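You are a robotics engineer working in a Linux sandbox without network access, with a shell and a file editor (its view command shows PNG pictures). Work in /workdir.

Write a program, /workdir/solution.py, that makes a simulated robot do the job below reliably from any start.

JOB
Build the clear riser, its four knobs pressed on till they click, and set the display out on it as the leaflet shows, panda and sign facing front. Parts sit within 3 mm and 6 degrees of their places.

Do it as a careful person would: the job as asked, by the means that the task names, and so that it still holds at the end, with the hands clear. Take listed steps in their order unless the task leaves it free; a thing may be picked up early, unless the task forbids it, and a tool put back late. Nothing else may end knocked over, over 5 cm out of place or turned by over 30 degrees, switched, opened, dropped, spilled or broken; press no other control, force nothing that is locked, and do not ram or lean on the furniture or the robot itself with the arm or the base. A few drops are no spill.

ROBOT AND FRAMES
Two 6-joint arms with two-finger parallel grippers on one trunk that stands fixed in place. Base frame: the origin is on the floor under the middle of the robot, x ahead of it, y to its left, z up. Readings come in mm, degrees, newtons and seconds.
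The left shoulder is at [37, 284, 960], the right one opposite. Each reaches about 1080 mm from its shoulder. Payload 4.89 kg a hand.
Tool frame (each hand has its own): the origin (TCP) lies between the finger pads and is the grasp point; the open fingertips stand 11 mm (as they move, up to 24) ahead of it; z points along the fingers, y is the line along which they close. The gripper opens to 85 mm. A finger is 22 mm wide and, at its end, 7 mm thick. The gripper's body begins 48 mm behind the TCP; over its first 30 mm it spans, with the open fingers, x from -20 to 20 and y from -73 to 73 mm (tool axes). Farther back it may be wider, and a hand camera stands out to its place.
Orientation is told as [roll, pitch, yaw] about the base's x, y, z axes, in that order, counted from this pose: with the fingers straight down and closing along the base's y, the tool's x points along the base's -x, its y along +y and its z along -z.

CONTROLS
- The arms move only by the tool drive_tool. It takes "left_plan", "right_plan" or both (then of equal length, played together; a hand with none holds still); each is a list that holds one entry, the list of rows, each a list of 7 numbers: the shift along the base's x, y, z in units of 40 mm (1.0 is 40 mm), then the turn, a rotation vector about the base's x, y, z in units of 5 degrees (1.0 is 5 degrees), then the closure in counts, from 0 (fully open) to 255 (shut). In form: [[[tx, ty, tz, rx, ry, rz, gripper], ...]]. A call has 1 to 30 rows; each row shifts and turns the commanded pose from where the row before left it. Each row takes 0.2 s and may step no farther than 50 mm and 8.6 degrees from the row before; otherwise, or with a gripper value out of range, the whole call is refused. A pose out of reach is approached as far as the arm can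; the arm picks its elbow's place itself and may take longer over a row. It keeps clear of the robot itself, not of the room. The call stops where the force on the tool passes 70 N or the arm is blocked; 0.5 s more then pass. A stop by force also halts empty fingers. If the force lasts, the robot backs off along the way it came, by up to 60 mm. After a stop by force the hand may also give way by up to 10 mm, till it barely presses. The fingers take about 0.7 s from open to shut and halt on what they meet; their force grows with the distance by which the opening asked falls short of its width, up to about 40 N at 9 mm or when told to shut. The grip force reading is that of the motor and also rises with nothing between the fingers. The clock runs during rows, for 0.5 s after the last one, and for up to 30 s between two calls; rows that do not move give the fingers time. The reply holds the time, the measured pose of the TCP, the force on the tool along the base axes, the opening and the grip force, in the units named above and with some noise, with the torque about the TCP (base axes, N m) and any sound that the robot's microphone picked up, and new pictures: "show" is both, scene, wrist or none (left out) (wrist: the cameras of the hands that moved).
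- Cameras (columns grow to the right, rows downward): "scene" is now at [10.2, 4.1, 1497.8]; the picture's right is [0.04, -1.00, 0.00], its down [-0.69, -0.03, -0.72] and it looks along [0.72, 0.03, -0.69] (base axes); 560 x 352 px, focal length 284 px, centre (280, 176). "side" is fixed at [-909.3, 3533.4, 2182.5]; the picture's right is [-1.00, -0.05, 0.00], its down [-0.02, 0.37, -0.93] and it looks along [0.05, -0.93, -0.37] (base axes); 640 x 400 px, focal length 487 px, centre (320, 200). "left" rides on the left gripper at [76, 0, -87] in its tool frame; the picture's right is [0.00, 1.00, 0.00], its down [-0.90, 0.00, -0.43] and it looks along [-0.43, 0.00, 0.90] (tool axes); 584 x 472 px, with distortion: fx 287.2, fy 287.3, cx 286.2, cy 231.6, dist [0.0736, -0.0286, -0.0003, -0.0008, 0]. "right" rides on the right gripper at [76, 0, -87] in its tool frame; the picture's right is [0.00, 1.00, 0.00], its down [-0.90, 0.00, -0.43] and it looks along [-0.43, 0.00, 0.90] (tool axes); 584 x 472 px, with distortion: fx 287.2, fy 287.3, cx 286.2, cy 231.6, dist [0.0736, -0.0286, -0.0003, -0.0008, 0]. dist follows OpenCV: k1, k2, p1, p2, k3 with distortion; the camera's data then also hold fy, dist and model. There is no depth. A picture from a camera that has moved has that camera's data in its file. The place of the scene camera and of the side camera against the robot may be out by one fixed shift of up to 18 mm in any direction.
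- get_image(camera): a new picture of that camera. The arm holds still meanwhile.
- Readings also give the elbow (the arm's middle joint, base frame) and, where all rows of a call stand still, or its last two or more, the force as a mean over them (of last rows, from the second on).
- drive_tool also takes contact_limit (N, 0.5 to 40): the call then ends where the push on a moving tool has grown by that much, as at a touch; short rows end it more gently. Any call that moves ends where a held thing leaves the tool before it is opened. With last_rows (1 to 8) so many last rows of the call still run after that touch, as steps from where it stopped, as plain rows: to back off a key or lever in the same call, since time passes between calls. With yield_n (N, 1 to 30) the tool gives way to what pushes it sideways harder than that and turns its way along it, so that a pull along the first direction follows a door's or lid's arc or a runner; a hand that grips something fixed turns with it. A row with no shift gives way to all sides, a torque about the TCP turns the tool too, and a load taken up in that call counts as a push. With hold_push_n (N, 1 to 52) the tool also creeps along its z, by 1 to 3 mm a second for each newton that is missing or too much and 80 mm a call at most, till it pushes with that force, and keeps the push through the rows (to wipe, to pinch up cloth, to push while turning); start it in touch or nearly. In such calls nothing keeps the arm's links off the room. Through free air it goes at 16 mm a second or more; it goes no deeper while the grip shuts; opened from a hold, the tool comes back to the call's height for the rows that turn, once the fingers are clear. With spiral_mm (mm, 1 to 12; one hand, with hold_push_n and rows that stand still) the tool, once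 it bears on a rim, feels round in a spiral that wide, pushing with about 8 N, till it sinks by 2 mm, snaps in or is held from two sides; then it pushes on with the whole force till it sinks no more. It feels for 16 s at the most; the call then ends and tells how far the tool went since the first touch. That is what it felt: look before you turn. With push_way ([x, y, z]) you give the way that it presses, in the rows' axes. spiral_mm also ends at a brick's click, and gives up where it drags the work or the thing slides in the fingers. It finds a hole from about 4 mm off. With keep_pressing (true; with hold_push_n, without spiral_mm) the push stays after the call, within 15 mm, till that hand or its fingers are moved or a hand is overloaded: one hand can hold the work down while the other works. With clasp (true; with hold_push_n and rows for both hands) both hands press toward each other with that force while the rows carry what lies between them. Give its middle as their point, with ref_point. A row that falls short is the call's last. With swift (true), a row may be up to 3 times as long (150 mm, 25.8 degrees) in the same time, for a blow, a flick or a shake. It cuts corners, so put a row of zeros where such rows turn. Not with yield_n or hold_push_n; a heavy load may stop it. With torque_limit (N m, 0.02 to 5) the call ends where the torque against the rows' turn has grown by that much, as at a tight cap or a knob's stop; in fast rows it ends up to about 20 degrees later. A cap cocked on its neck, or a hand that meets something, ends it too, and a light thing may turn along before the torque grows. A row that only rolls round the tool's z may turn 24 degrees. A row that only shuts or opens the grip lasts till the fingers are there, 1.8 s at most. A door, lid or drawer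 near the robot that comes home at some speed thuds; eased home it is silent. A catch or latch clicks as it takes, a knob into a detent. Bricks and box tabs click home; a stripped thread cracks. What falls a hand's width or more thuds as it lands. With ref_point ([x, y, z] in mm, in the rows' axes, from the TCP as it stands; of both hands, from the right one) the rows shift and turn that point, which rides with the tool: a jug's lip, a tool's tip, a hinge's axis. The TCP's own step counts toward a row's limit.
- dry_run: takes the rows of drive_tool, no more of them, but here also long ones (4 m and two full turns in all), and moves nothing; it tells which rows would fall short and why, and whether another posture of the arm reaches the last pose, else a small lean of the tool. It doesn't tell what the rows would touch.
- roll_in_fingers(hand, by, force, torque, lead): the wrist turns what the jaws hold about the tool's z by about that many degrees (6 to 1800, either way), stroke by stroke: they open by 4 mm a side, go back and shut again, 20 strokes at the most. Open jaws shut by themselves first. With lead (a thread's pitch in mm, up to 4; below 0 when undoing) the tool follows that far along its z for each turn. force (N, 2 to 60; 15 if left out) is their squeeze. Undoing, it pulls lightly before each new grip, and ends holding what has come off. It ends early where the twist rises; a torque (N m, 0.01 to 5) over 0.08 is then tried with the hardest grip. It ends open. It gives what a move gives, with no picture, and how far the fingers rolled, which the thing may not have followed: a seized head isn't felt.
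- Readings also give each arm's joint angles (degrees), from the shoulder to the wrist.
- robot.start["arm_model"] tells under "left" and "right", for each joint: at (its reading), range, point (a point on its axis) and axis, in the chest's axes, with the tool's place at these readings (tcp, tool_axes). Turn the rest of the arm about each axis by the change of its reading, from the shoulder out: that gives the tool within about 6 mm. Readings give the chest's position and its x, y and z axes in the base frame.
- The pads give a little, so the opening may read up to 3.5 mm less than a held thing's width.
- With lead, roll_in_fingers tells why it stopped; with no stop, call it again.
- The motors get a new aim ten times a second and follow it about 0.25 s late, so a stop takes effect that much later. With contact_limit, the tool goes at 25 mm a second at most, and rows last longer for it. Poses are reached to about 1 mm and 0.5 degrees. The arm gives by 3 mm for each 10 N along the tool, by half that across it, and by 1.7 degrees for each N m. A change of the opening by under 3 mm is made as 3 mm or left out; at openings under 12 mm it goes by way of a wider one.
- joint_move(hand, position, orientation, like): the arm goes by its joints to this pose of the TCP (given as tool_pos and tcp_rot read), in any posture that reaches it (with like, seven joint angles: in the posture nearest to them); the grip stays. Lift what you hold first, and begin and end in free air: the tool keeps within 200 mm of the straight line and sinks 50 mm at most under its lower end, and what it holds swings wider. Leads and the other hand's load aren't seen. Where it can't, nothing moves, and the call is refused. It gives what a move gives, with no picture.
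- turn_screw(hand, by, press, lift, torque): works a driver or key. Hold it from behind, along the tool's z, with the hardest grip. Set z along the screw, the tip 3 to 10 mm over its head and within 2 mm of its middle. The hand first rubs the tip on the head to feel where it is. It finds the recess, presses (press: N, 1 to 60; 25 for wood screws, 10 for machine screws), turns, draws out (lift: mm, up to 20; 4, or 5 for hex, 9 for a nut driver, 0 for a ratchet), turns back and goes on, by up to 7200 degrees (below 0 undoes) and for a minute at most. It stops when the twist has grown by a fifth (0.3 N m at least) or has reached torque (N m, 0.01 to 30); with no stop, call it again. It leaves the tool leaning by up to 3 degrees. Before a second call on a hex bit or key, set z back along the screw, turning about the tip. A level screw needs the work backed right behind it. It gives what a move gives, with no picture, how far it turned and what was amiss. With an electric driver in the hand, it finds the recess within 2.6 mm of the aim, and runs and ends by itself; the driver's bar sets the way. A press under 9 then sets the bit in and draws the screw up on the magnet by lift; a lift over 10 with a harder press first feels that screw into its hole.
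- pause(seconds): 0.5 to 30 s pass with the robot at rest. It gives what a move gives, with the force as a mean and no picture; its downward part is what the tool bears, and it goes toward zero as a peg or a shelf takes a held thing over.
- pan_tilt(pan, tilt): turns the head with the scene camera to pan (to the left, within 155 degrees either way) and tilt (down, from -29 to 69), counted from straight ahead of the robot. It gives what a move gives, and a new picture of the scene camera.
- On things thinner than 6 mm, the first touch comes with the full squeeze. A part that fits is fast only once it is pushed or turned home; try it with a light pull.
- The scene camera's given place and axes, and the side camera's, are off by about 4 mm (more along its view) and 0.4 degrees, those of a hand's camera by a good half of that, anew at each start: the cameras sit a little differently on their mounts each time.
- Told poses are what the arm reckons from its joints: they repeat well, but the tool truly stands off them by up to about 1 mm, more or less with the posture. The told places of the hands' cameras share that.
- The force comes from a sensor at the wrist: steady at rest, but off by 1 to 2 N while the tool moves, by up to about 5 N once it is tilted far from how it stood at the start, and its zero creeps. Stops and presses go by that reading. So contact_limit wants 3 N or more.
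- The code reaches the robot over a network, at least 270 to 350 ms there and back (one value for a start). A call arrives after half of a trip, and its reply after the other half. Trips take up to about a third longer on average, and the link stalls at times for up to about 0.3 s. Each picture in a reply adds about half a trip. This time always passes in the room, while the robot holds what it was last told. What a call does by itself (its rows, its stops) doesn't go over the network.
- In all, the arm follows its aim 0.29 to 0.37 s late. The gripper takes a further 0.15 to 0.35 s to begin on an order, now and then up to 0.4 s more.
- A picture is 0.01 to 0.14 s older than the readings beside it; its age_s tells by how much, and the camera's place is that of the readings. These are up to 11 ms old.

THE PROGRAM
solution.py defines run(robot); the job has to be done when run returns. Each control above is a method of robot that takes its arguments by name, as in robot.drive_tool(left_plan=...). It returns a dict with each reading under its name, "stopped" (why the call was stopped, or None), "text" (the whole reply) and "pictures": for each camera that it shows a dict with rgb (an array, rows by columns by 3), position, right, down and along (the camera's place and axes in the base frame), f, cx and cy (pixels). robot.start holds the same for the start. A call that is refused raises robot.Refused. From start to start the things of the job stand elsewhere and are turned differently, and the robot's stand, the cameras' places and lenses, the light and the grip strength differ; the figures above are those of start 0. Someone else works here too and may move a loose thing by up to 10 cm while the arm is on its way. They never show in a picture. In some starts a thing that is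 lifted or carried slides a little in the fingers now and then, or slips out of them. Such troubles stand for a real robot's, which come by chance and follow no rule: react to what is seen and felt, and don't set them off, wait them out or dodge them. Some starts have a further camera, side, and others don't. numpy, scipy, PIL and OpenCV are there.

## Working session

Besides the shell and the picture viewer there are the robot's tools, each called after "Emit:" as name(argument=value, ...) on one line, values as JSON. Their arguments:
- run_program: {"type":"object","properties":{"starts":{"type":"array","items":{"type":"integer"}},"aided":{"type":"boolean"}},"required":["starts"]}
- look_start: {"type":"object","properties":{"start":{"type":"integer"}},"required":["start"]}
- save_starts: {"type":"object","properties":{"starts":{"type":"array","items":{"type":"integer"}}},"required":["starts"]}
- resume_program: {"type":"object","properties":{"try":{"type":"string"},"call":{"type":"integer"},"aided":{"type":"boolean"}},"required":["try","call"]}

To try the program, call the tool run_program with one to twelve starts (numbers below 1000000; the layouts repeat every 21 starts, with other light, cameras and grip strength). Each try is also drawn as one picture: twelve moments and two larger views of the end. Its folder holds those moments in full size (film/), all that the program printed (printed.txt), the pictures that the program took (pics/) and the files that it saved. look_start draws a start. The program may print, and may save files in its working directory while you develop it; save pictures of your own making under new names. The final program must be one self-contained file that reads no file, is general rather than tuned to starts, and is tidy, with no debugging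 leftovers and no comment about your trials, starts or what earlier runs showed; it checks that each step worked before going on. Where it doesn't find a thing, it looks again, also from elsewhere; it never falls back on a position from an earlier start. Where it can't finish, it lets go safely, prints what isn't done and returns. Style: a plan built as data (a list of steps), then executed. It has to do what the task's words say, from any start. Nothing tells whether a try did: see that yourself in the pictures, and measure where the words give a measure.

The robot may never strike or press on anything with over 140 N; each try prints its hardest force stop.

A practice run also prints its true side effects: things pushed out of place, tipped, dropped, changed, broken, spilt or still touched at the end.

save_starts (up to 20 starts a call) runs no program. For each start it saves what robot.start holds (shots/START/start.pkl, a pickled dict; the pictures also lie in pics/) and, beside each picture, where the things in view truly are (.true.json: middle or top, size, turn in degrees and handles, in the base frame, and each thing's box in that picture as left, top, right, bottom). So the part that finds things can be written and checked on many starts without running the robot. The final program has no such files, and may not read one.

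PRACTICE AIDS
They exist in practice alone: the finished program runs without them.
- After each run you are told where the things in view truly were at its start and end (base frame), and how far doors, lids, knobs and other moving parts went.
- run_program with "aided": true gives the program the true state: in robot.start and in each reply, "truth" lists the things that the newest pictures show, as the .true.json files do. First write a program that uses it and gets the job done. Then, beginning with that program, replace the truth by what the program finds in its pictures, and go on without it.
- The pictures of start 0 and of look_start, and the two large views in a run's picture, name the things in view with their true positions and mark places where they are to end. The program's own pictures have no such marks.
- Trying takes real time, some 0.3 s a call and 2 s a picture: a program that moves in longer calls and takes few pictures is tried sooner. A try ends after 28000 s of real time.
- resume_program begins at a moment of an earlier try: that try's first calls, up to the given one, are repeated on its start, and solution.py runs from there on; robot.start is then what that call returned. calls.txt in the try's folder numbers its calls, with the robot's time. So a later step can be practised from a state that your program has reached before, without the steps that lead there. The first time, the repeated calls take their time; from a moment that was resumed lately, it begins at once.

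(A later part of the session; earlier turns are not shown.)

```bash
cd /workdir && cat src/g_job.py
```

```text
# ------------------------------------------------------------------------------------- the job

OVERVIEW = {1: [(620, 480, 0), (830, 420, -8), (700, 150, -3)],
            -1: [(720, -450, -3), (830, -200, -8), (620, -80, 0)]}
# Where along the deck the camera looks, from how far, and the tool's yaw and pitch.
CALIBRATION = [(110, 260, -70, 0), (110, 185, -40, 8), (-80, 185, -40, -8), (-80, 260, 20, 0),
               (-80, 185, 70, 8), (110, 185, 70, -8), (110, 260, 130, 0), (20, 200, 140, -12)]
HIGH = TABLE + 170                              # the fingers pass over any loose thing from here
PEGS = ["post", *[f"{colour} tin" for colour in SOCKETS]]     # these can stick in their holes


class Failure(Exception):
    """The job cannot go on."""


class Job:
    """The robot's skills, and what it knows."""

    def __init__(self, robot):
        self.hands = {1: Hand(robot, "left", 1), -1: Hand(robot, "right", -1)}
        self.scene, self.first_views = Scene(), []
        self.placed, self.clicked = {}, set()

    # ---- moving about

    def travel(self, hand, goal, gap=25):
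        """Bring the hand, with what it holds, over the goal and clear of everything."""
        body = np.vstack([gripper_skin(round(opening)) for opening in (hand.opening, hand.asked)])
        if hand.held:
            load = thing_skin(hand.held.shape)
            body = np.vstack([body, np.c_[apply(inverse(hand.grasp), load[:, :3]), load[:, 3]]])
        carried = self.scene.riders(hand.held) if hand.held else []
        relief = Relief([thing for thing in self.scene.things if thing not in carried])
        path = relief.route(hand.side, hand.tool, goal, body, gap)
        hand.go(path[:2] + path[3::2] + path[-1:], 20 if hand.held else 49)

    def park(self, hand):
        rest = tool_pose((630, 520 * hand.side, 1060), (0, 0, 0))
        if length(place_of(hand.tool) - place_of(rest)) > 10:
            self.travel(hand, rest)

    def use(self, side):
        """The hand of this side, once the other one is out of its way."""
        self.park(self.hands[-side])
        return self.hands[side]

    def view_from(self, hand, pose):
        self.travel(hand, pose)
        return hand.look()

    def overview(self, side):
        hand = self.use(side)
        return [self.view_from(hand, tool_pose((x, y, 1080), (0, pitch, 0)))
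                for x, y, pitch in OVERVIEW[side]]

    def look_around(self, point, distance, pitch, yaws):
        """Views of a point from several sides."""
        busy = [side for side, hand in self.hands.items() if hand.held]
        hand = self.use(busy[0] if busy else 1 if point[1] > 0 else -1)
        if not busy:
            hand.asked = OPEN
        return [self.view_from(hand, vantage(point, distance, (0, pitch, yaw))) for yaw in yaws]

    # ---- finding things

    def survey(self):
        views = self.first_views = []
        for side, hand in self.hands.items():
            views += self.overview(side)
            hand.lens.grey = balance(views[-3:])
        self.scene.sides = ConvexHull(table_outline(views)).equations
        self.scene.things = [Thing(kind, frame(), lost=True) for kind in INVENTORY]
        for thing in self.scene.things:
            thing.lost = not self.scene.discover(thing, views)

    def list_parts(self):
        """Add the posts, which stand in their rack, and the sign, which stands in its holder."""
        rack, holder = self.scene.one("rack"), self.scene.one("sign in holder")
        front = 0 if holder.pose[0, 1] > 0 else 180
        self.scene.things += [Thing("sign", holder.pose @ level(0, 0, 6, front), holder, 12)]
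        self.scene.things += [Thing("post", rack.pose @ level(x, y, 5), rack, 13)
                              for x, y in RACK_HOLES]

    def lookouts(self, last):
        """Ever more views in which to search, each with how far from the last place to do so."""
        if self.scene.inland(last) > -50:
            yield self.look_around(last, 330, -5, (-60, 0, 60)), 220
        yield self.overview(1) + self.overview(-1), np.inf
        for y, x in product((-420, -140, 140, 420), (700, 950)):
            yield self.look_around(np.array([x, y, TABLE]), 330, -10, (-100, 100)), np.inf

    def search(self, thing):
        """Look for a lost thing: on the seats that it may still be on, around where it was,
        and then all over the table."""
        last, mistaken = thing.centre * (1, 1, 0) + TABLE * Z, []
        for hand in self.hands.values():
            if hand.tool[2, 3] < HIGH:
                self.travel(hand, raised(hand.tool, HIGH - hand.tool[2, 3]))
        for seat in thing.seats:
            near = length(place_of(seat.pose)[:2] - last[:2]) < 100
            if near and (seat.rim or thing.kind not in PORTABLE):
                seat.receive(thing)
                views = self.look_around(thing.centre, 190 + thing.shape.radius / 2, -15, (-50, 50))
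                if thing.on:
                    self.see(thing.on, *views)
                if self.sits(thing, views) or thing.kind in PEGS and self.scene.stuck(thing, views):
                    thing.lost = False
                    return
        for views, within in self.lookouts(last):
            for _ in range(3):
                if not self.scene.discover(thing, views, thing.shape.rests, last, within, mistaken):
                    break
                mistaken.append(thing.centre)
                if self.examine(thing):
                    return
        raise Failure(f"the {thing.kind} is nowhere to be seen")

    def examine(self, thing):
        """Whether close views from all round show the thing; they tell how it rests."""
        thing.lost = False
        stance = (170, 0) if thing.kind == "post" else (min(130 + 2 * thing.shape.radius, 330), -18)
        views = self.look_around(thing.centre, *stance, (-120, -40, 40, 120))
        thing.lost = not self.scene.identify(thing, views)
        return not thing.lost

    def sits(self, thing, views):
        """Whether the views show the thing on the seat that it was given."""
        seat = thing.pose
        thing.lost = not self.scene.confirm(thing, views)
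        if thing.rim and thing.kind != "deck":
            thing.pose = seat
        return not thing.lost

    def see(self, thing, *views):
        """Update the pose of a thing that should be in the views."""
        if not self.scene.confirm(thing, views):
            thing.lose()
            raise Setback(f"the {thing.kind} is not where it was")

    def glance(self, hand, thing):
        """Update the pose of what is under the hand, from higher up if too little of it shows."""
        here, view = hand.tool, hand.look()
        if not [self.scene.confirm(body, [view]) for body in thing.stack][-1]:
            view = self.view_from(hand, raised(here, 110))
            self.see(thing.stack[-1], view)
            self.travel(hand, here, 16)
        return view

    def look_about(self, point):
        """Check that the things on the table around a point still stand where they did."""
        views = self.look_around(point, 330, -5, (-60, 0, 60))
        for thing in self.scene.without():
            near = not (thing.on or thing.measured) and length(thing.centre - point) < 170
            if near and not self.scene.confirm(thing, views):
                thing.lose()

    def look_at_ends(self, thing, hand):
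        ends = apply(thing.pose, [(-110, 20, 20), (110, 20, 20)])
        return [self.view_from(hand, vantage(end, 270, (0, -5, 0))) for end in ends]

    def measure(self, side=1):
        """Fix the pose of the plinth, along with all that is set in it."""
        plinth = self.scene.one("plinth")
        views = self.look_at_ends(self.scene.one("deck") if self.scene.one("deck").on else plinth,
                                  self.use(side))
        self.see(plinth, *views)
        plinth.measured = True
        return views

    def calibrate(self, side):
        deck, hand = self.scene.one("deck"), self.use(side)
        middle = deck.centre * (1, 1, 0) + TABLE * Z
        views = [self.view_from(hand, vantage(middle + side * along * Y, far, (0, pitch, -side * yaw)))
                 for along, far, yaw, pitch in CALIBRATION]
        self.scene.sharpen(deck, views, (12, 8, 5))
        if calibrate(deck, views, self.scene.without(deck)) < 1000:
            hand.lens.error = np.zeros(7)
            deck.lose()
            raise Setback("the pictures of the deck disagree")

    def review(self):
        """Go over the first pictures again, now that the cameras are known better."""
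        for view in self.first_views:
            view.correct()
        for thing in self.scene.without(self.scene.one("deck")):
            if thing.on is None:
                self.scene.confirm(thing, self.first_views)

    # ---- taking, carrying and setting down

    def plan(self, thing, goal, start=None):
        """The best move of a thing to the goal, from where it is or from another pose."""
        others = self.scene.without(*self.scene.riders(thing))
        if start is not None:
            thing = Thing(thing.kind, start)
        before = Relief(others if thing.kind == "plinth" else others + self.scene.riders(thing))
        return choose_move(thing, goal, before, Relief(others), handles(thing.kind, thing.rest))

    def take(self, thing, move):
        hand = self.use(move.side)
        hand.asked, planned = move.opening, thing.pose
        self.travel(hand, planned @ move.grasp)
        seen = thing.stack[-1]
        if seen.kind != "post":             # a lying post hardly shows from here
            self.glance(hand, thing)
        if not close(thing.pose, planned, 12):
            raise Setback(f"the {thing.kind} has moved")
        grip = thing.pose @ move.grasp
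        thing.misses += 1
        if hand.lower(grip, limit=6) > 2.5:
            self.look_about(thing.centre)
            thing.lose()
            raise Setback(f"the fingers met something above the {thing.kind}")
        hand.move_fingers(move.handle.width - move.handle.squeeze)
        if abs(hand.opening - move.handle.width) > min(move.handle.squeeze - 1.3, 3.5):
            hand.move_fingers(move.opening)
            self.travel(hand, hand.tool)
            thing.lose()
            raise Setback(f"the fingers did not close on the {thing.kind} as they should")
        miss = inverse(grip) @ hand.tool
        hand.grasp = move.grasp @ frame(place_of(miss) * (1, 0, 1))
        hand.held, hand.handle, hand.tries = thing, move.handle, 0
        if seen.kind == "sign in holder":
            seen.kind = "holder"
        thing.seats = [thing.seat]
        thing.attach(None)
        thing.rim, thing.measured, thing.misses = 0, False, 0
        return hand

    def release(self, hand):
        hand.held, width = None, hand.opening
        hand.move_fingers(width + hand.handle.gap)
        if hand.opening < width + 2.5:
            hand.move_fingers(width + hand.handle.gap + 4)
        self.travel(hand, hand.tool)

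    def insert(self, hand, goal, rim):
        """Lower the held thing into its hole or onto its peg."""
        def home():
            return hand.tool[2, 3] - (goal @ hand.grasp)[2, 3] < 3

        def sink():
            hand.lower(goal @ hand.grasp, rim + 8)
            if not home():
                hand.press(8)
            return home()

        if sink():
            return
        # It has missed, or it has slid down in the fingers: a touch beside the seat tells which.
        hand.rise(rim + 6)
        beside = frame(6 * hand.tool[:3, 1] + rim * Z) @ goal
        slid = max(hand.lower(beside @ hand.grasp, 45), 0)
        hand.grasp = raised(hand.grasp, slid)
        hand.rise(6)
        if not sink():
            hand.press(10, spiral_mm=5)
        if not home():
            raise Setback(f"the {hand.held.kind} does not go down into its place")

    def set_down(self, hand, seat):
        """Bring the held thing to the seat, let go of it there and look at it."""
        thing = self.use(hand.side).held
        if seat.rim or not close(thing.pose, seat.pose, 8):     # else it is only slid into place
            self.travel(hand, seat.pose @ hand.grasp, np.clip(hand.slack() + 5, 18, 52))
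            if thing.kind == "deck":
                best_fit(thing, raised(thing.pose, [0, -6, -12, -18]), [hand.look()], [])
                hand.grasp = inverse(thing.pose) @ hand.tool
            elif seat.base:
                self.glance(hand, seat.base)
        hand.clicked = False
        if seat.rim:
            self.insert(hand, seat.pose, seat.rim)
        else:
            hand.lower(raised(seat.pose @ hand.grasp, hand.handle.hover), 10)
        if hand.clicked:
            self.clicked.add(thing)
        seat.receive(thing)
        self.release(hand)
        if not self.check(hand, thing):
            raise Setback(f"the {thing.kind} is not where it was put")

    def check(self, hand, thing):
        """Whether a thing that the hand has just let go of is where it should be."""
        if thing.on is None:
            return self.examine(thing)
        if thing.kind == "deck":
            seat, views = thing.seat, self.look_at_ends(thing, hand)
            thing.lost = not best_fit(thing, raised(thing.pose, [0, 6, 12]), views, [])
            if seat.holds(thing):
                seat.receive(thing)
        elif thing.kind == "sign":
            view = self.view_from(hand, vantage(thing.centre, 190, (0, -20, 0)))
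            if self.sits(thing, [view]):
                read_sign(thing, view)
        else:
            self.sits(thing, [self.glance(hand, thing.on)])
        return not thing.lost

    def deliver(self, hand):
        """Set the held thing down: on its goal or, after two tries, back where it came from;
        failing that too, on whatever is under it."""
        thing, choice = hand.held, hand.tries // 2
        hand.tries += 1
        if choice < len(thing.seats):
            self.set_down(hand, thing.seats[choice])
            return
        height = apply(thing.pose, thing.shape.points)[:, 2].min() - TABLE
        hand.lower(raised(hand.tool, -height))
        self.release(hand)
        thing.lost = True

    def carry(self, thing, move, seat):
        hand = self.take(thing, move)
        thing.seats.insert(0, Seat(seat.base, seat.place @ move.spin, seat.rim))
        self.deliver(hand)

    def transfer(self, thing, seat):
        """Move the thing to the seat if that can be done at once, else to a spot on the way.
        A thing that has fallen over is first stood up, if it can stand."""
        fallen = thing.rest != "upright" and thing.shape.rests[0] == "upright"
        if thing.kind == "sign" and thing.pose[2, 1] > 0.5:     # face down, it goes in backwards
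            seat = Seat(seat.base, seat.place @ about(Z, 180), seat.rim)
        move = None if fallen else self.plan(thing, seat.pose)
        if move and thing.kind == "deck":
            self.measure(move.side)
        if move:
            self.carry(thing, move, seat)
        elif not self.relay(thing, None if fallen else seat.pose):
            self.clear_around(thing)

    def relay(self, thing, goal=None, reserved=()):
        """Carry the thing to a free spot on the table, if there is one from which it can get to
        the goal or, without one, onto its feet. Tells whether there was."""
        near = thing.centre if goal is None else place_of(goal)
        spots = list(islice(self.scene.free_spots(thing, near, reserved), 10))
        rests = [rest for rest in thing.shape.rests if rest in ("upright", *LYING)]
        for rest, spot, yaw in product(rests[:1] if thing.rest == "upright" else rests,
                                       spots, (-90, 0, 90, 180)):
            seat = Seat(None, level(*spot, yaw) @ thing.shape.resting(rest))
            move = self.plan(thing, seat.pose)
            goals = level(*spot, [-90, 0, 90, 180]) if goal is None else [goal]
            if move and any(self.plan(thing, onward, seat.pose) for onward in goals):
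                self.carry(thing, move, seat)
                return True
        return False

    # ---- making room

    def clear(self, blockers, room):
        """Carry the first of the blockers that can be taken out of the room that a thing needs."""
        if not any(self.relay(blocker, reserved=room) for blocker in blockers):
            raise Failure(f"there is no way to get at the {room[0].kind}")

    def clear_around(self, thing):
        """Make room for the fingers by moving the nearest loose thing."""
        gaps = {other: length(other.centre - thing.centre) - other.shape.radius - thing.shape.radius
                for other in self.scene.without(thing) if other.loose}
        room = [Thing(thing.kind, pose) for pose in level(*grid((-50, 50), (-50, 50), 0)) @ thing.pose]
        self.clear([other for other in sorted(gaps, key=gaps.get) if gaps[other] < 45], room)

    def slide(self, thing, goals, costs):
        """Drag the thing over the table to the cheapest goal, or clear one thing from its way."""
        share = np.linspace(0, 1, 25)
        index, bulge_x, bulge_y = grid(range(len(goals)), (0, -40, 40), (0, -50, 50, -100, 100))
        places = np.linspace(place_of(thing.pose), place_of(goals[index]), 25, axis=1)
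        places += np.c_[bulge_x, bulge_y, 0 * index][:, None] * np.sin(np.pi * share)[:, None]
        yaws = yaw_of(thing.pose) + np.outer(wrap(yaw_of(goals[index]) - yaw_of(thing.pose)), share)
        paths = frame(places) @ about(Z, yaws)
        others, blocked = self.scene.in_the_way(thing, paths[:, 2:], 7)
        movable = np.array([other.loose for other in others])
        cost = costs[index] + np.hypot(bulge_x, bulge_y) / 60 + blocked @ np.where(movable, 3, 100)
        cost += 0.7 * self.scene.in_the_way(thing, paths[:, -1:], 25)[1].sum(1)
        best = cost.argmin()
        path, blockers = paths[best], list(compress(others, blocked[best] & movable))
        if (blocked[best] & ~movable).any():
            raise Failure(f"there is no room to slide the {thing.kind}")
        if blockers:
            self.clear(blockers, [Thing(thing.kind, pose) for pose in path[::3]])
            return
        move = self.plan(thing, path[-1])
        if move is None:
            raise Failure(f"there is no way to take the {thing.kind}")
        hand = self.take(thing, move)
        thing.seats = []
        drift = place_of(thing.pose) - place_of(path[0])
        hand.go(frame(np.outer(1 - share, drift))[1:] @ path[1:] @ hand.grasp, 12)
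        self.release(hand)
        thing.pose = level(*thing.pose[:2, 3], TABLE, yaw_of(thing.pose))
        self.see(thing, self.view_from(hand, raised(hand.tool, 70)))

    # ---- the steps; those that return False have done a part of their work and are called again

    def park_deck(self):
        deck = self.scene.one("deck")
        yaw = -90 if deck.pose[0, 1] > 0 else 90
        spare = self.scene.inland(place_of(deck.pose) * X) - (30 if yaw < 0 else 42)
        if abs(spare) < 6 and abs(yaw_of(deck.pose) - yaw) < 2.5:
            return True
        sideways = np.arange(-60, 61, 20)
        self.slide(deck, level(deck.pose[0, 3] - spare, deck.pose[1, 3] + sideways, TABLE, yaw),
                   abs(sideways) / 40)
        return False

    def draw_plinth(self):
        plinth, deck = self.scene.one("plinth"), self.scene.one("deck")
        x = deck.pose[0, 3] + (182 if deck.pose[0, 1] > 0 else 165)
        ys = np.arange(-60, 141, 10)
        self.slide(plinth, level(x, ys, TABLE, -90), ((ys - 55) / 55) ** 2)
        return bool(abs(plinth.pose[0, 3] - x) < 10 and abs(yaw_of(plinth.pose) + 90) < 5)

    def look_ahead(self, steps):
        """Bring forward any part that those set up before it would keep the hands from."""
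        def cost(thing, relief):
            move = choose_move(thing, thing.pose, relief, relief, handles(thing.kind, thing.rest))
            return move.cost if move else np.inf

        standing = [self.scene.one(kind) for kind in ("plinth", "rack", "leaflet")]
        now = Relief(standing)
        for kind, base, place, _ in (step.details for step in steps):
            for thing in self.scene.all(kind):
                if thing.loose and cost(thing, Relief(standing)) > cost(thing, now) + 12:
                    if not self.relay(thing, reserved=[thing, *standing]):
                        self.clear_around(thing)
                    return False
            under = next(thing for thing in standing if thing.kind == base)
            standing.append(Thing(kind, under.pose @ level(*place)))
        return True

    def put(self, kind, base, place, rim):
        seat = Seat(self.scene.one(base), level(*place), rim)
        taken = [thing for key, thing in self.placed.items() if key != (kind, place)]
        thing = min((thing for thing in self.scene.all(kind) if thing not in taken),
                    key=lambda thing: length(thing.centre - place_of(seat.pose)))
        if not seat.holds(thing):
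            self.transfer(thing, seat)
            return False
        self.placed[kind, place], thing.measured = thing, True
        return True

    def press_knob(self, place):
        knob = self.placed["knob", place]
        if knob in self.clicked:
            return
        relief = Relief(self.scene.without(knob))
        move = choose_move(knob, knob.pose, relief, relief, [KNOB_TOP])
        if move is None:
            raise Failure("there is no way to reach the knob")
        hand = self.use(move.side)
        hand.asked, hand.clicked = 0, False
        self.travel(hand, knob.pose @ move.grasp)
        self.glance(hand, knob.on)
        if abs(hand.lower(raised(knob.pose @ move.grasp, -6), 14) - 6) > 4:
            raise Setback("the fingertips do not bear on the knob")
        for force in (20, 35, 50):
            reached = hand.press(force, 2)
            if hand.clicked:
                break
        self.travel(hand, hand.tool)
        if not hand.clicked and reached < 46:
            raise Setback("the knob has not clicked")

    def look_over(self, steps):
        """Look at everything on the deck again, and go through these steps once more."""
        views = self.measure(1 if self.hands[1].tool[1, 3] < 400 else -1)
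        for thing in self.scene.riders(self.scene.one("deck"))[1:]:
            self.see(thing, *views)
        return all(step.action(self, *step.details) for step in steps)

    def finish(self):
        for hand in self.hands.values():
            self.park(hand)

    # ---- keeping at it

    def recover(self):
        """Find again what is lost, and set down what is still held."""
        for thing in self.scene.things:
            if thing.lost:
                self.search(thing)
        for hand in self.hands.values():
            if hand.held:
                self.deliver(hand)

    def attempt(self, step):
        for _ in range(20):
            try:
                self.recover()
                if step.action(self, *step.details) is not False:
                    return
            except Setback as setback:
                print(f"{step.title}: {setback}; trying again")
        raise Failure("too many attempts")

    def give_up(self):
        """Put back what is held and move the hands clear."""
        for hand in self.hands.values():
            hand.tries = max(hand.tries, 2)
            while hand.held and hand.tries < 8:
                with suppress(Setback):
                    self.deliver(hand)
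        with suppress(Setback):
            self.finish()


@dataclass(frozen=True)
class Step:
    title: str
    action: object
    details: tuple = ()


def put(title, kind, base, at, height, rim=0):
    return Step(title, Job.put, (kind, base, (*at, height), rim))


POST_FOOT = 7
LOOSE_KNOB = POST_FOOT + SHOULDER + DECK_TOP + 1.4
RISER = [
    *[put(f"stand post {n} in the plinth", "post", "plinth", at, POST_FOOT, rim=13)
      for n, at in enumerate(POST_HOLES, 1)],
    put("stand the sign in its slot", "sign", "plinth", SLOT, PLINTH_TOP, rim=12),
    *[put(f"set the {colour} tin in its socket", f"{colour} tin", "plinth", at, 6, rim=14)
      for colour, at in SOCKETS.items()],
    put("lay the deck on the posts", "deck", "plinth", (0, 35.5), POST_FOOT + SHOULDER, rim=15),
    *[put(f"set knob {n} on its post", "knob", "plinth", at, LOOSE_KNOB, rim=8.5)
      for n, at in enumerate(POST_HOLES, 1)],
]
DISPLAY = [
    *[put(f"set the {kind} on its mark", kind, "deck", MARKS[kind], DECK_TOP)
      for kind in ("green tub", "red tub", "dish", "panda")],
    *[put(f"lay truffle {n} in the dish", "truffle", "dish", (0, y), DISH_FLOOR)
      for n, y in enumerate((0, 29, -29), 1)],
]
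PLAN = [
    Step("find the parts", Job.survey),
    Step("count the posts and the sign", Job.list_parts),
    Step("calibrate the right camera", Job.calibrate, (-1,)),
    Step("calibrate the left camera", Job.calibrate, (1,)),
    Step("place the parts more exactly", Job.review),
    Step("slide the deck to the table's edge", Job.park_deck),
    Step("draw the plinth within reach", Job.draw_plinth),
    Step("bring forward what the riser would shut off", Job.look_ahead, (RISER + DISPLAY,)),
    Step("measure the plinth", Job.measure),
    *RISER,
    *[Step(f"press knob {n} till it clicks", Job.press_knob, ((*at, LOOSE_KNOB),))
      for n, at in enumerate(POST_HOLES, 1)],
    Step("measure the riser", Job.measure),
    *DISPLAY,
    Step("look the display over", Job.look_over, (DISPLAY,)),
    Step("move the hands clear", Job.finish),
]


def run(robot):
    job = Job(robot)
    for index, step in enumerate(PLAN):
        try:
            job.attempt(step)
        except Failure as failure:
            job.give_up()
            print(f"Stopped: {failure}. Not done:", "; ".join(step.title for step in PLAN[index:]))
            return
    print("The riser is built and the display is set out.")
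```

```bash
cd /workdir && cat src/f_scene.py; cat t14.py; cat t48.py; cat build.sh; cat dev.py
```

```text
# ----------------------------------------------------------------------------- what stands where

INVENTORY = ["plinth", "rack", "leaflet", "red tub", "green tub", "yellow tin", "orange tin",
             "blue tin", "sign in holder", "panda", "dish", *["truffle"] * 3, *["knob"] * 4, "deck"]
FLOORS = {"plinth": PLINTH_TOP, "rack": RACK_TOP, "deck": DECK_TOP, "dish": DISH_FLOOR}


class Scene:
    """What is known of the table and the things on it."""

    def __init__(self):
        self.sides, self.things = None, []

    def all(self, kind):
        return [thing for thing in self.things if thing.kind == kind]

    def one(self, kind):
        return self.all(kind)[0]

    def riders(self, base):
        """The thing itself and, after it, everything that stands on it."""
        return [base] + [thing for thing in self.things
                         if thing is not base and thing.rides_on(base)]

    def without(self, *things):
        return [thing for thing in self.things if thing not in things and not thing.lost]

    def inland(self, points):
        """How far the points lie inside the table's edges."""
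        return -(points[..., :2] @ self.sides[:, :2].T + self.sides[:, 2]).max(-1)

    def sharpen(self, thing, views, reaches=(5, 3, 2, 2)):
        """Refine the pose of a resting thing by its edges, and by those of the parts set in it."""
        group = [rider for rider in self.riders(thing) if rider is thing or rider.rim]
        turn = 10 if thing.shows_yaw and not (thing.measured and len(views) == 1) else 0
        return refine(group, views, self.without(*group), [4, 4, 0, 0, 0, turn], reaches)

    def confirm(self, thing, views):
        """Whether the views show the thing about where it should be; if so, update its pose."""
        matcher = Matcher(thing, views, self.without(thing), thing.rest)
        expected, fits = thing.pose, []
        starts = [expected]
        if not thing.measured:
            spot = matcher.climb(expected @ inverse(matcher.rest), 3, 4 * thing.shows_yaw)
            starts.append(spot @ matcher.rest)
        for thing.pose in starts:
            fits.append((*self.sharpen(thing, views), thing.pose))
        count, share, pose = max(fits, key=lambda fit: fit[0])
        likeness = matcher.likeness(pose @ inverse(matcher.rest))
        there = count >= 10 and (share > 0.5 or share > 0.3 and (likeness > 0.55 or count > 100))
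        if thing.measured and len(views) == 1:
            # One picture only touches up a measured pose: the more it shows, the more it counts.
            shift = place_of(pose) - place_of(expected)
            there = there and (length(shift) < 2.5 or count > 150)
            pose = frame(shift * count / (count + 60)) @ expected
        thing.pose = pose if there else expected
        return there

    def ground(self, thing, step):
        """A grid of the spots on which the thing could lie, and what is under each."""
        spots = table_grid(step)
        under = np.full(spots.shape[:2], None)
        for base in self.without(*self.riders(thing)):
            if base.kind in FLOORS and base.shape.radius > thing.shape.radius:
                top = base.pose[2, 3] + FLOORS[base.kind]
                local = apply(inverse(base.pose), spots)
                over = (abs(local[..., :2]) < base.shape.points.max(0)[:2]).all(-1)
                over &= spots[..., 2] < top
                spots[over, 2], under[over] = top, base
        return spots, under

    def matches(self, thing, views, rests, near, within, skip=()):
        """For each way of resting, the seat that suits the thing's colours best: within a
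        distance of a point, but not around the points to skip. The likeliest comes first."""
        step = 5 if thing.kind in ("deck", "post") else float(np.clip(thing.shape.radius / 5, 4, 16))
        spots, under = self.ground(thing, step)
        allowed = (self.inland(spots) > 8) & (length(spots[..., :2] - near[:2]) < within)
        for point in skip:
            allowed &= length(spots[..., :2] - point[:2]) > (45 if thing.kind == "post" else 15)
        found = []
        for rest in rests:
            matcher = Matcher(thing, views, self.without(*self.riders(thing)), rest)
            spot = matcher.search(spots, allowed, step)
            if spot is None or self.inland(place_of(spot)) < 0 or matcher.likeness(spot, 0.1) < 0.42:
                continue
            base, pose = under.flat[length(spots - place_of(spot)).argmin()], spot @ matcher.rest
            found.append((matcher.score(spot), Seat(base, inverse(base.pose) @ pose if base else pose)))
        return [seat for _, seat in sorted(found, key=lambda entry: -entry[0])]

    def discover(self, thing, views, rests=("upright",), near=Z, within=np.inf, skip=()):
        """Search the views for the thing; tells whether it was found."""
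        seats = self.matches(thing, views, rests, near, within, skip)
        if seats:
            seats[0].receive(thing)
            self.sharpen(thing, views)
        if seats and thing.kind == "leaflet":       # its drawings make the colours a rough guide
            starts = thing.pose @ level(*grid(0, (-15, 0, 15), 0, range(-12, 13, 6)))
            best_fit(thing, starts, views, self.without(thing), 0.3, (15, 15, 0, 0, 0, 10))
        return bool(seats)

    def identify(self, thing, views):
        """Settle how a thing rests: of all the ways that its colours allow, it is the one whose
        outlines meet the most edges in close views. Tells whether they meet enough."""
        def turns(vectors):
            return [nudged(frame(), [0, 0, 0, *turn], thing.centre) @ thing.pose for turn in vectors]

        def rate(weight):
            counts, shares = np.transpose([self.recount(thing, view) for view in views])
            fits.append((weight * counts @ shares, counts @ shares / max(counts.sum(), 1), thing.seat))

        if thing.kind == "post":
            return read_post(thing, views, [other for other in self.without(thing)
                                            if other.kind != "leaflet"])
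        fits, radius = [], thing.shape.radius
        for seat in self.matches(thing, views, thing.shape.rests, thing.centre, radius + 10):
            seat.receive(thing)
            yaws = np.arange(0, 360, (30 if radius < 20 else 180) if thing.lies else 360)
            for thing.pose in turns(np.outer(yaws, Z)):
                self.sharpen(thing, views, (8, 5, 3))
                rate(1)
        if not fits:
            return False
        _, share, seat = max(fits, key=lambda fit: fit[0])
        seat.receive(thing)
        if thing.kind in PORTABLE and radius > 30 and (thing.lies or share < 0.5):
            # One side of it may be propped up on something.
            tilted = np.array(turns(12 * about(Z, np.arange(0, 360, 45))[:, :3, 0]))
            best_fit(thing, raised(tilted, radius / 6), views, self.without(thing))
            rate(0.85)
        _, share, seat = max(fits, key=lambda fit: fit[0])
        seat.receive(thing)
        if thing.kind == "sign":
            read_sign(thing, views[0])
        return share > 0.45

    def stuck(self, thing, views):
        """Whether the views show the thing aslant in the mouth of its hole; if so, update its pose."""
        seat = thing.pose
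        tilt, azimuth = grid((8, 16, 24), range(0, 360, 30))
        starts = raised(seat, thing.rim - 4) @ turned(tilt[:, None] * about(Z, azimuth)[:, :3, 0])
        fitted = best_fit(thing, starts, views, self.without(thing), 0.6)
        return fitted and length(place_of(thing.pose) - place_of(seat)) < thing.rim + 5

    def recount(self, thing, view):
        """How many outline points of the thing meet edges, and what share, after a small shift."""
        pose, group = thing.pose, self.riders(thing)
        result = refine(group, [view], self.without(*group), [1.5, 1.5, 0, 0, 0, 0], (4, 2))
        thing.pose = pose
        return result

    def free_spots(self, thing, near, reserved=()):
        """Well spread spots on the table with room for the thing, the nearest first."""
        relief = Relief(self.without(thing) + list(reserved))
        room = cv2.distanceTransform(np.uint8(relief.heights[0] == 0), cv2.DIST_L2, 3)
        spots = table_grid(10).reshape(-1, 3)
        room = room[tuple(relief.cells(spots).T)] - thing.shape.radius
        tools = frame(spots + 70 * Z) @ DOWN
        reached = np.maximum(posture(1, tools)[0], posture(-1, tools)[0]) > 15
        cost = length(spots[:, :2] - near[:2]) - 4 * room.clip(max=60)
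        cost[(room < 16) | (self.inland(spots) < 55) | ~reached] = np.inf
        while np.isfinite(cost).any():
            spot = spots[cost.argmin()]
            yield spot
            cost[length(spots - spot) < 70] = np.inf

    def in_the_way(self, thing, paths, margin):
        """For each path of a sliding thing, which of the other things it comes too near."""
        others = self.without(*self.riders(thing))
        limit = thing.shape.points.max(0)[:2] + margin
        hits = []
        for other in others:
            points = apply(other.pose, thing_skin(other.shape)[:, :3])
            points = points[points[:, 2] < TABLE + 70] * (1, 1, 0)
            edge = trace(points[ConvexHull(points[:, :2]).vertices], 12)
            hits.append((abs(apply(inverse(paths), edge)[..., :2]) < limit).all(-1).any((-1, -2)))
        return others, np.transpose(hits)
from tv import *
def endjob(run):
    st=pickle.load(open(f'runs/{run}/end.pkl','rb')); last=Shot(sorted(glob.glob(f'runs/{run}/p*.pkl'))[-1])
    j=Job.__new__(Job); j.scene=Scene(); j.scene.sides=last.sides; j.placed={}
    T=j.scene.things=[Thing(k,p,lost=l) for k,p,o,r,l,pl in st]
    for t,e in zip(T,st): t.attach(T[e[2]] if e[2] is not None else None); t.rim,t.measured=e[5][:2]
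    return j
def why(j,thing,goal):
    others=j.scene.without(*j.scene.riders(thing)); after=Relief(others); before=Relief(j.scene.without())
    for side in (1,-1):
        for h in handles(thing.kind,thing.rest):
            poses,cost=grasps(thing.shape,h)
            for nm,P,R,op in (('leave',(goal@poses)[np.arange(0,360,thing.shape.repeat)%h.turns==0],after,h.width+h.gap),('take',thing.pose@poses,before,h.width+h.gap)):
                P=P.reshape(-1,4,4); spare,roll,_=posture(side,raised(P,20)); ok=(spare>3)&(abs(roll)<163)&(tilt_of(P@DOWN)<58)&(abs(P[:,2,1])<.2)
                if not ok.any(): print(side,nm,'unreachable spare %.0f'%spare.max(), 'roll',roll[spare>3][:8]); continue
                S=gripper_skin(round(min(op,OPEN))); ov=R.overlap(P[ok],S,0); b=P[ok][ov.argmin()]
                w=apply(b,S[:,:3]); c=R.cells(w); d=TABLE+.01*R.heights[S[:,3].astype(int)//2,c[:,0],c[:,1]]-w[:,2]
                print(side,nm,'n',ok.sum(),'best overlap %.1f'%ov.min(),'lean %.0f'%tilt_of(b@DOWN),'at',S[d.argmax()],'world',w[d.argmax()])
if __name__=='__main__':
    for r in ('015_start1','015_start2'):
        j=endjob(r); d=j.scene.one('dish'); print(r,place_of(d.pose),yaw_of(d.pose))
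        for y in (29,0): why(j,j.scene.one('truffle'),d.pose@level(0,y,DISH_FLOOR))
    j=endjob('015_start16'); print(16); why(j,j.scene.one('deck'),j.scene.one('plinth').pose@level(0,35.5,105))
    j=endjob('015_start3'); t=j.scene.one('green tub'); print(3,t.rest,t.centre); why(j,t,level(900,-300,TABLE))
"""slides and slip-outs by kind"""
import glob,re,sys,collections,numpy as np
C=collections.defaultdict(lambda:[0,0,[]]); ev=[]
for d in sorted(sum([glob.glob(f'runs/{r}_start*') for r in sys.argv[1:]],[])):
    L=open(d+'/log.txt').read().split('\n'); kind=None; e=[]
    for i,l in enumerate(L):
        m=re.search(r' plan (.*?) (upright|lying|upside|on its)',l)
        if m: kind=m[1].split()[-1]
        m=re.search(r'set_down_. held err \[(.*?)\]',l)
        if m and 'set_down' not in L[i-3]:
            z=float(m[1].split()[2]); C[kind][0]+=1
            if 2<abs(z)<60: C[kind][2].append(round(z)); e.append(f'{kind}{z:.0f}')
        elif 'set_down' in l and 'no truth' in l: C[kind][0]+=1
        if 'slipped out' in l:
            p=L[i-1]; C[kind][1]+=1; m=re.search(r' (\d+) d \[(.*?)\].*?(row (\d+))',p)
            e.append(f'{kind.upper()}({m[4]}/{m[1]})' if m else kind.upper())
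    print(d[5:],*e)
for k,v in C.items(): print(k,v)
#!/bin/bash
# build.sh [dev]: join src/*.py into solution.py
cd /workdir
python - "$@" <<'PY'
import glob,sys
s='\n'.join(open(f).read() for f in sorted(glob.glob('src/[a-z]_*.py')))
for a in sys.argv[1:]: s+=open(a+'.py').read()
open('solution.py','w').write(s); compile(s,'solution.py','exec'); print(s.count('\n'),'lines')
PY


# ======================= development hook (not part of the final program)
import pickle as _pk, time as _time, traceback as _tb, builtins as _bi, os as _os
np.set_printoptions(precision=1, suppress=True, linewidth=220)
_LOG = open('log.txt', 'w'); _S = dict(n=0, t=0, pic=0, job=None, truth=[], hist=[])
def _log(*a): _bi.print('%6.1f' % _S['t'], *a, file=_LOG, flush=True)
def print(*a): _log('PRINT', *a); _S['hist'].append(' '.join(map(str, a))[:110])
_NAMES = {'sign in holder': 'sign', 'holder': 'rest', 'rack': 'block'}
def _err(thing):
    c = [o for o in _S['truth'] if _NAMES.get(thing.kind, thing.kind).split()[-1] in o['name']]
    if thing.kind != 'rack': c = [o for o in c if 'block' not in o['name'] and ('rest' not in o['name']) == (thing.kind != 'holder')]
    if not c: return 'no truth'
    m = apply(thing.pose, [thing.shape.middle if thing.kind != 'sign in holder' else (0, 0, 36)])[0]
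    o = min(c, key=lambda o: length(o['centre'] - m)); r = thing.shape.repeat
    return 'err %s yaw %.1f tilt %.1f/%s' % (m - o['centre'], ((yaw_of(thing.pose) - o['yaw'] + r / 2) % r - r / 2) * (r > 15), tilt_of(thing.pose), o.get('tilt'))
class _Spy:
    def __init__(s, r): s.r = r; s.start = r.start
    def __getattr__(s, name):
        def call(**kw):
            _S['n'] += 1
            if _S['n'] > _S.get('budget', 1100): raise RuntimeError('call budget')
            rep = getattr(s.r, name)(**kw)
            _S['t'] = rep.get('t', _S['t'])
            if name == 'get_image': _S['truth'] = rep.get('truth') or []
            elif name == 'drive_tool':
                h = 'left' if 'left_plan' in kw else 'right'; rows = np.array(kw[h + '_plan'][0])
                extra = [l for l in rep['text'].split('\n') if not l.startswith(('t:', 'left', 'right', 'chest', 'head'))]
                _log('  #%d' % _S['n'], h[0], len(rows), 'd', rows[:, :3].sum(0) * 40, 'g', int(rows[0, 6]), {k: v for k, v in kw.items() if 'plan' not in k and k != 'push_way'} or '',
                     '->', rep[h + '_tool_pos'], 'F', rep[h + '_contact_force'], 'w', rep[h + '_grip_width'], rep[h + '_grasp_force'], ' | '.join(extra).replace('the force on the tool changed by as much as was asked; the commanded pose now lies on the row\'s line, as far along as the tool got', 'TOUCH').replace(' (left hand)', '').replace(' (right hand)', '')[:300])
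            return rep
        return call
def _wrap(cls, name, after=None, before=None):
    f = getattr(cls, name)
    def g(*a, **k):
        t0 = _time.process_time()
        if before: before(*a, **k)
        r = f(*a, **k)
        if after: after(r, _time.process_time() - t0, *a, **k)
        return r
    setattr(cls, name, g)
def _state():
    j = _S['job']
    return [(t.kind, t.pose, j.scene.things.index(t.on) if t.on else None, t.rest, t.lost, (t.rim, t.measured, [(_ix(s.base), s.place, s.rim) for s in t.seats])) for t in j.scene.things]
def _ix(t): return _S['job'].scene.things.index(t) if t else None
def _looked(v, dt, hand):
    import sys
    _S['pic'] += 1; j = _S['job']; fr = sys._getframe(2); tag = fr.f_code.co_name
    while tag in ('view_from', 'look_around', 'glance') or '<' in tag: fr = fr.f_back; tag = fr.f_code.co_name
    name = 'p%03d_%s_%s' % (_S['pic'], tag, hand.name[0]); _log('  look', name, ('held ' + _err(hand.held)) if hand.held else '')
    p = dict(v.picture); p['rgb'] = cv2.imencode('.png', p['rgb'])[1]
    _pk.dump(dict(picture=p, tool=hand.tool, opening=hand.opening, error=hand.lens.error, grey=hand.lens.grey, truth=_S['truth'], things=_state(), step=_S.get('step'), call=_S['n'],
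                  sides=j.scene.sides if j.scene else None, held=j.scene.things.index(hand.held) if hand.held else None, grasp=hand.grasp, asked=hand.asked,
                  lenses={h.name[0]: (h.lens.error, h.lens.grey) for h in j.hands.values()}, placed={k: j.scene.things.index(t) for k, t in j.placed.items()},
                  handle=hand.handle and vars(hand.handle), clicked=[_ix(t) for t in j.clicked]), open(name + '.pkl', 'wb'))
_wrap(Hand, 'look', _looked)
_wrap(Matcher, 'likeness', lambda r, dt, m, *a: _S.update(like=r))
_wrap(Scene, 'sharpen', lambda r, dt, *a: _S.setdefault('fits', []).append(r))
_wrap(Scene, 'confirm', lambda r, dt, s, t, v: _log('  confirm', t.kind, r, 'n %d share %.2f like %.2f' % (*max(_S['fits'], key=lambda f: f[0]), _S.get('like', 0)), place_of(t.pose), '%.1f' % yaw_of(t.pose), _err(t)), lambda *a: _S.update(fits=[]))
_wrap(Scene, 'identify', lambda r, dt, s, t, *a: _log('  identify', t.kind, r, t.rest, place_of(t.pose), '%.1f' % yaw_of(t.pose), _err(t), '%.1fs' % dt))
_wrap(Scene, 'discover', lambda r, dt, s, t, *a, **k: _log('  discover', t.kind, r, t.rest, 'like %.2f' % _S.get('like', 0), place_of(t.pose), '%.1f' % yaw_of(t.pose), _err(t) if len(a) > 1 else '', '%.1fs' % dt))
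_refine = refine
def refine(things, views, others, spread, *a):
    p0 = things[0].pose; r = _refine(things, views, others, spread, *a)
    if spread[2]: _log('  refine', things[0].kind, 'n %d share %.2f' % r, 'change', place_of(things[0].pose) - place_of(p0), Rotation.from_matrix(things[0].pose[:3, :3] @ p0[:3, :3].T).as_rotvec(degrees=True), _err(things[0]))
    return r
def _planned(m, dt, j, t, goal, start=None):
    f = lambda T: 'lean %.0f roll %.0f spare %.0f' % (tilt_of(T @ DOWN), posture(m.side, T)[1], posture(m.side, T)[0])
    m and start is None and _log("  plan", t.kind, t.rest, place_of(t.pose), '->', place_of(goal), '%s c%.1f w%.0f o%.0f | %s | %s' % ('LR'[m.side < 0], m.cost, m.handle.width, m.opening, f(t.pose @ m.grasp), f(goal @ m.spin @ m.grasp)) if m else None, '%.1fs' % dt)
_wrap(Job, 'plan', _planned)
_wrap(Job, 'attempt', None, lambda j, s: (_S.update(job=j, step=s.title), _log('STEP', s.title, 'call', _S['n'])))
_calibrate = calibrate
def calibrate(*a):
    r = _calibrate(*a); _log('  calibrated %d' % r, np.round(a[1][0].lens.error, 2).tolist(), place_of(a[0].pose), '%.2f' % yaw_of(a[0].pose)); return r
_run = run
def run(robot):
    try: _run(_Spy(robot))
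    except Exception: _log(_tb.format_exc()); _bi.print(_tb.format_exc()[-160:])
    _log('END cpu %.0f' % _time.process_time(), 'calls', _S['n'], 'pics', _S['pic'])
    _pk.dump(_state(), open('end.pkl', 'wb')); _bi.print(len(_S['hist']) - 1, 'setbacks;', _S['hist'][-1:])
def _grade(T):
    get = lambda n: [o for o in T if n in o['name'] and 'block' not in o['name'] and 'rest' not in o['name']]
    pl = get('plinth')[0]; P = level(*pl['centre'][:2], 0, pl['yaw']); loc = lambda o: apply(inverse(P), [o['centre']])[0]
    d = lambda k: (MARKS[k][0], MARKS[k][1] + 35.5)
    want = [('post', (*a, 803), None) for a in POST_HOLES] + [('tin', (*a, 776.8), None) for a in SOCKETS.values()] + [('knob', (*a, 859), None) for a in POST_HOLES]
    pairs = [(np.array(w[:2]), min(get(n), key=lambda o: length(loc(o) - w))['centre'][:2]) for n, w, _ in want[:7] if get(n)]
    pairs = [(a, b) for a, b in pairs if length(apply(P, [(*a, 0)])[0, :2] - b) < 5]
    if len(pairs) > 2:
        f = least_squares(lambda v: np.concatenate([apply(P @ level(v[0], v[1], 0, v[2]), [(*a, 0)])[0, :2] - b for a, b in pairs] + [v * .2]), np.zeros(3)).x; P = P @ level(f[0], f[1], 0, f[2])
    want += [('sign', (*SLOT, 790), 360), ('deck', (0, 35.5, 860), 360), ('tub', (*d('green tub'), 894), 180), ('tub', (*d('red tub'), 894), 180), ('panda', (*d('panda'), 890), 360), ('dish', (*d('dish'), 860), 180)]
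    want += [('truffle', (d('dish')[0], d('dish')[1] + y, 863.8), None) for y in (29, 0, -29)]; out = []
    for n, w, rep in want:
        if not get(n): out.append(n + ' unseen'); continue
        o = min(get(n), key=lambda o: length(loc(o) - w)); e = loc(o) - w; y = ((o['yaw'] - yaw_of(P) + rep / 2) % rep - rep / 2) if rep else 0
        bad = length(e) > 3 or abs(y) > 6 or o.get('tilt', 0) > 6
        if bad or length(e) > 1.8 or abs(y) > 3: out.append('%s%s %s y%.0f t%s' % ('BAD ' * int(bad), n, e.round(1).tolist() if length(e) < 15 else 'far', y, o.get('tilt', 0)))
    return '; '.join(out) or 'all within 1.8'
_run2 = run
def run(robot):
    _run2(robot)
    T = robot.get_image(camera='scene').get('truth')
    if T: _pk.dump(T, open('endtruth.pkl', 'wb')); _log('PRINT GRADE', _grade(T))
```

```bash
cd /workdir && python t48.py 024 025 029; grep -n -A12 "STEP set the panda" runs/029_start86/log.txt | cut -c1-260; grep -n -A12 "STEP set the panda" runs/029_start95/log.txt | cut -c1-260
```

```text
024_start45 TIN(9/14) knob29 TUB(6/30) dish5
024_start47
024_start48
024_start49
024_start50
024_start52
024_start53 post44 knob26
024_start54 post51 post-3 post44 PANDA(6/29)
024_start55 PLINTH(25/25)
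024_start57 POST(6/17) KNOB(7/28) tub4 tub5 dish5
024_start59 POST(16/30)
024_start61 KNOB(10/30) tub6
025_start63
025_start64
025_start65 knob41 knob30 tub11 PANDA(7/27)
025_start67 SIGN(12/21)
025_start68 KNOB(30/30) knob26 TRUFFLE(19/28)
025_start70 knob26
025_start71
025_start72
025_start73 knob29
025_start77
025_start79 post32 KNOB(12/19) PANDA(6/30)
025_start81
029_start84 SIGN(7/29) sign15
029_start85 dish3 PANDA(5/28) PANDA(5/28) TRUFFLE(12/25)
029_start86 POST(13/13) PANDA(10/26)
029_start87 knob2 knob29 tub6
029_start88 post18 SIGN(12/21) knob30 tub3
029_start89
029_start90
029_start91 SIGN(6/18) tin5 knob29 knob27 TRUFFLE(10/28)
029_start92 knob29 knob27
029_start93
029_start94 knob30 tub6
029_start95 tub6 PANDA(12/28)
post [132, 3, [44, 51, -3, 44, 32, 18]]
sign [31, 4, [15]]
tin [90, 1, [5]]
deck [30, 0, []]
knob [120, 4, [29, 26, 41, 30, 26, 26, 29, 2, 29, 30, 29, 27, 29, 27, 30]]
tub [71, 1, [4, 5, 6, 11, 6, 3, 6, 6]]
dish [32, 0, [5, 5, 3]]
panda [29, 7, []]
truffle [77, 3, []]
plinth [0, 1, []]
723:1296.8 STEP set the panda on its mark call 499
724-1296.8   plan panda upright [ 823.5 -322.9  740. ] -> [838.4 -60.2 850. ] R c1.6 w42 o58 | lean 0 roll 53 spare 156 | lean 0 roll -44 spare 49 0.1s
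725-1301.7   #500 r 12 d [ -10.6 -160.8  -52.9] g 83  -> [824.0, -323.2, 869.1] F [-0.4, 0.6, 1.3] w 57.4 0.1 
726-1301.7   look p124_take_r 
727-1301.7   confirm panda True n 198 share 0.71 like 0.76 [ 822.6 -323.6  740. ] 152.9 err [ 0.6 -0.6 -0.5] yaw -0.1 tilt 0.0/0
728-1303.6   #502 r 2 d [-1.4 -0.4  0. ] g 83  -> [822.1, -323.0, 868.8] F [-0.9, -0.4, 0.8] w 57.4 0.1 
729-1308.1   #503 r 18 d [  0.5  -0.6 -82.5] g 83 {'contact_limit': 6} -> [822.4, -323.1, 785.5] F [-0.6, 0.5, 1.1] w 57.4 0.0 
730-1310.4   #504 r 4 d [0. 0. 0.] g 164  -> [822.4, -323.2, 785.8] F [-0.6, 0.2, 1.6] w 41.9 41.5 
731-1313.1   #505 r 26 d [ 15.7 262.6 188.4] g 164  -> [824.1, -292.3, 924.2] F [-0.2, -0.6, 0.6] w 30.4 0.1 heard: thud | stopped in row 10: the held thing left the tool; the commanded pose is now the measured one
732-1313.1 PRINT set the panda on its mark: the panda slipped out of the fingers; trying again
733-1315.9   #506 r 9 d [-41.7  72.4  77. ] g 0  -> [782.5, -220.0, 1001.6] F [0.1, -0.6, 1.2] w 85.2 0.0 
734-1315.9   look p125_lookouts_r 
735-1319.7   #508 r 12 d [-42.  -72.6 -58.1] g 0  -> [740.4, -292.9, 943.0] F [0.0, -0.6, 0.8] w 85.2 0.0 
543: 954.1 STEP set the panda on its mark call 371
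544- 954.1   plan panda upright [ 640.8 -236.3  740. ] -> [837.1 -14.7 850. ] R c2.8 w42 o58 | lean 5 roll -67 spare 305 | lean 5 roll 76 spare 28 0.2s
545- 959.9   #372 r 16 d [-198.4 -119.2  -50.5] g 83  -> [641.3, -235.7, 869.3] F [1.5, 0.8, 0.3] w 57.1 0.1 
546- 959.9   look p095_take_r 
547- 959.9   confirm panda True n 189 share 0.71 like 0.73 [ 640.8 -236.4  740. ] 44.2 err [-0.2  0.6 -0.5] yaw 0.2 tilt 0.0/0
548- 961.9   #374 r 2 d [-0.4 -0.4  0. ] g 83  -> [640.5, -235.7, 869.3] F [0.9, 0.7, -0.2] w 57.1 0.1 
549- 966.3   #375 r 18 d [  0.4  -0.4 -82.1] g 83 {'contact_limit': 6} -> [640.8, -235.8, 787.8] F [1.1, 1.1, 0.1] w 57.1 0.1 
550- 968.6   #376 r 4 d [0. 0. 0.] g 164  -> [640.6, -235.6, 789.0] F [0.1, 0.8, 5.0] w 39.1 39.1 
551- 971.9   #377 r 28 d [196.9 220.2 182. ] g 164  -> [704.9, -163.7, 923.8] F [1.3, 0.8, -0.3] w 30.5 0.0 stopped in row 12: the held thing left the tool; the commanded pose is now the measured one
552- 971.9 PRINT set the panda on its mark: the panda slipped out of the fingers; trying again
553- 976.6   #378 r 19 d [-42.6  72.3  19.7] g 0  -> [663.0, -90.5, 943.8] F [1.3, 1.4, 0.6] w 85.2 0.1 heard: thud, thud
554- 976.6   look p096_lookouts_r 
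555- 980.5   #380 r 12 d [-42.7 -73.6  -0.3] g 0  -> [620.9, -164.9, 943.3] F [1.9, 0.7, 0.2] w 85.2 0.0 
```

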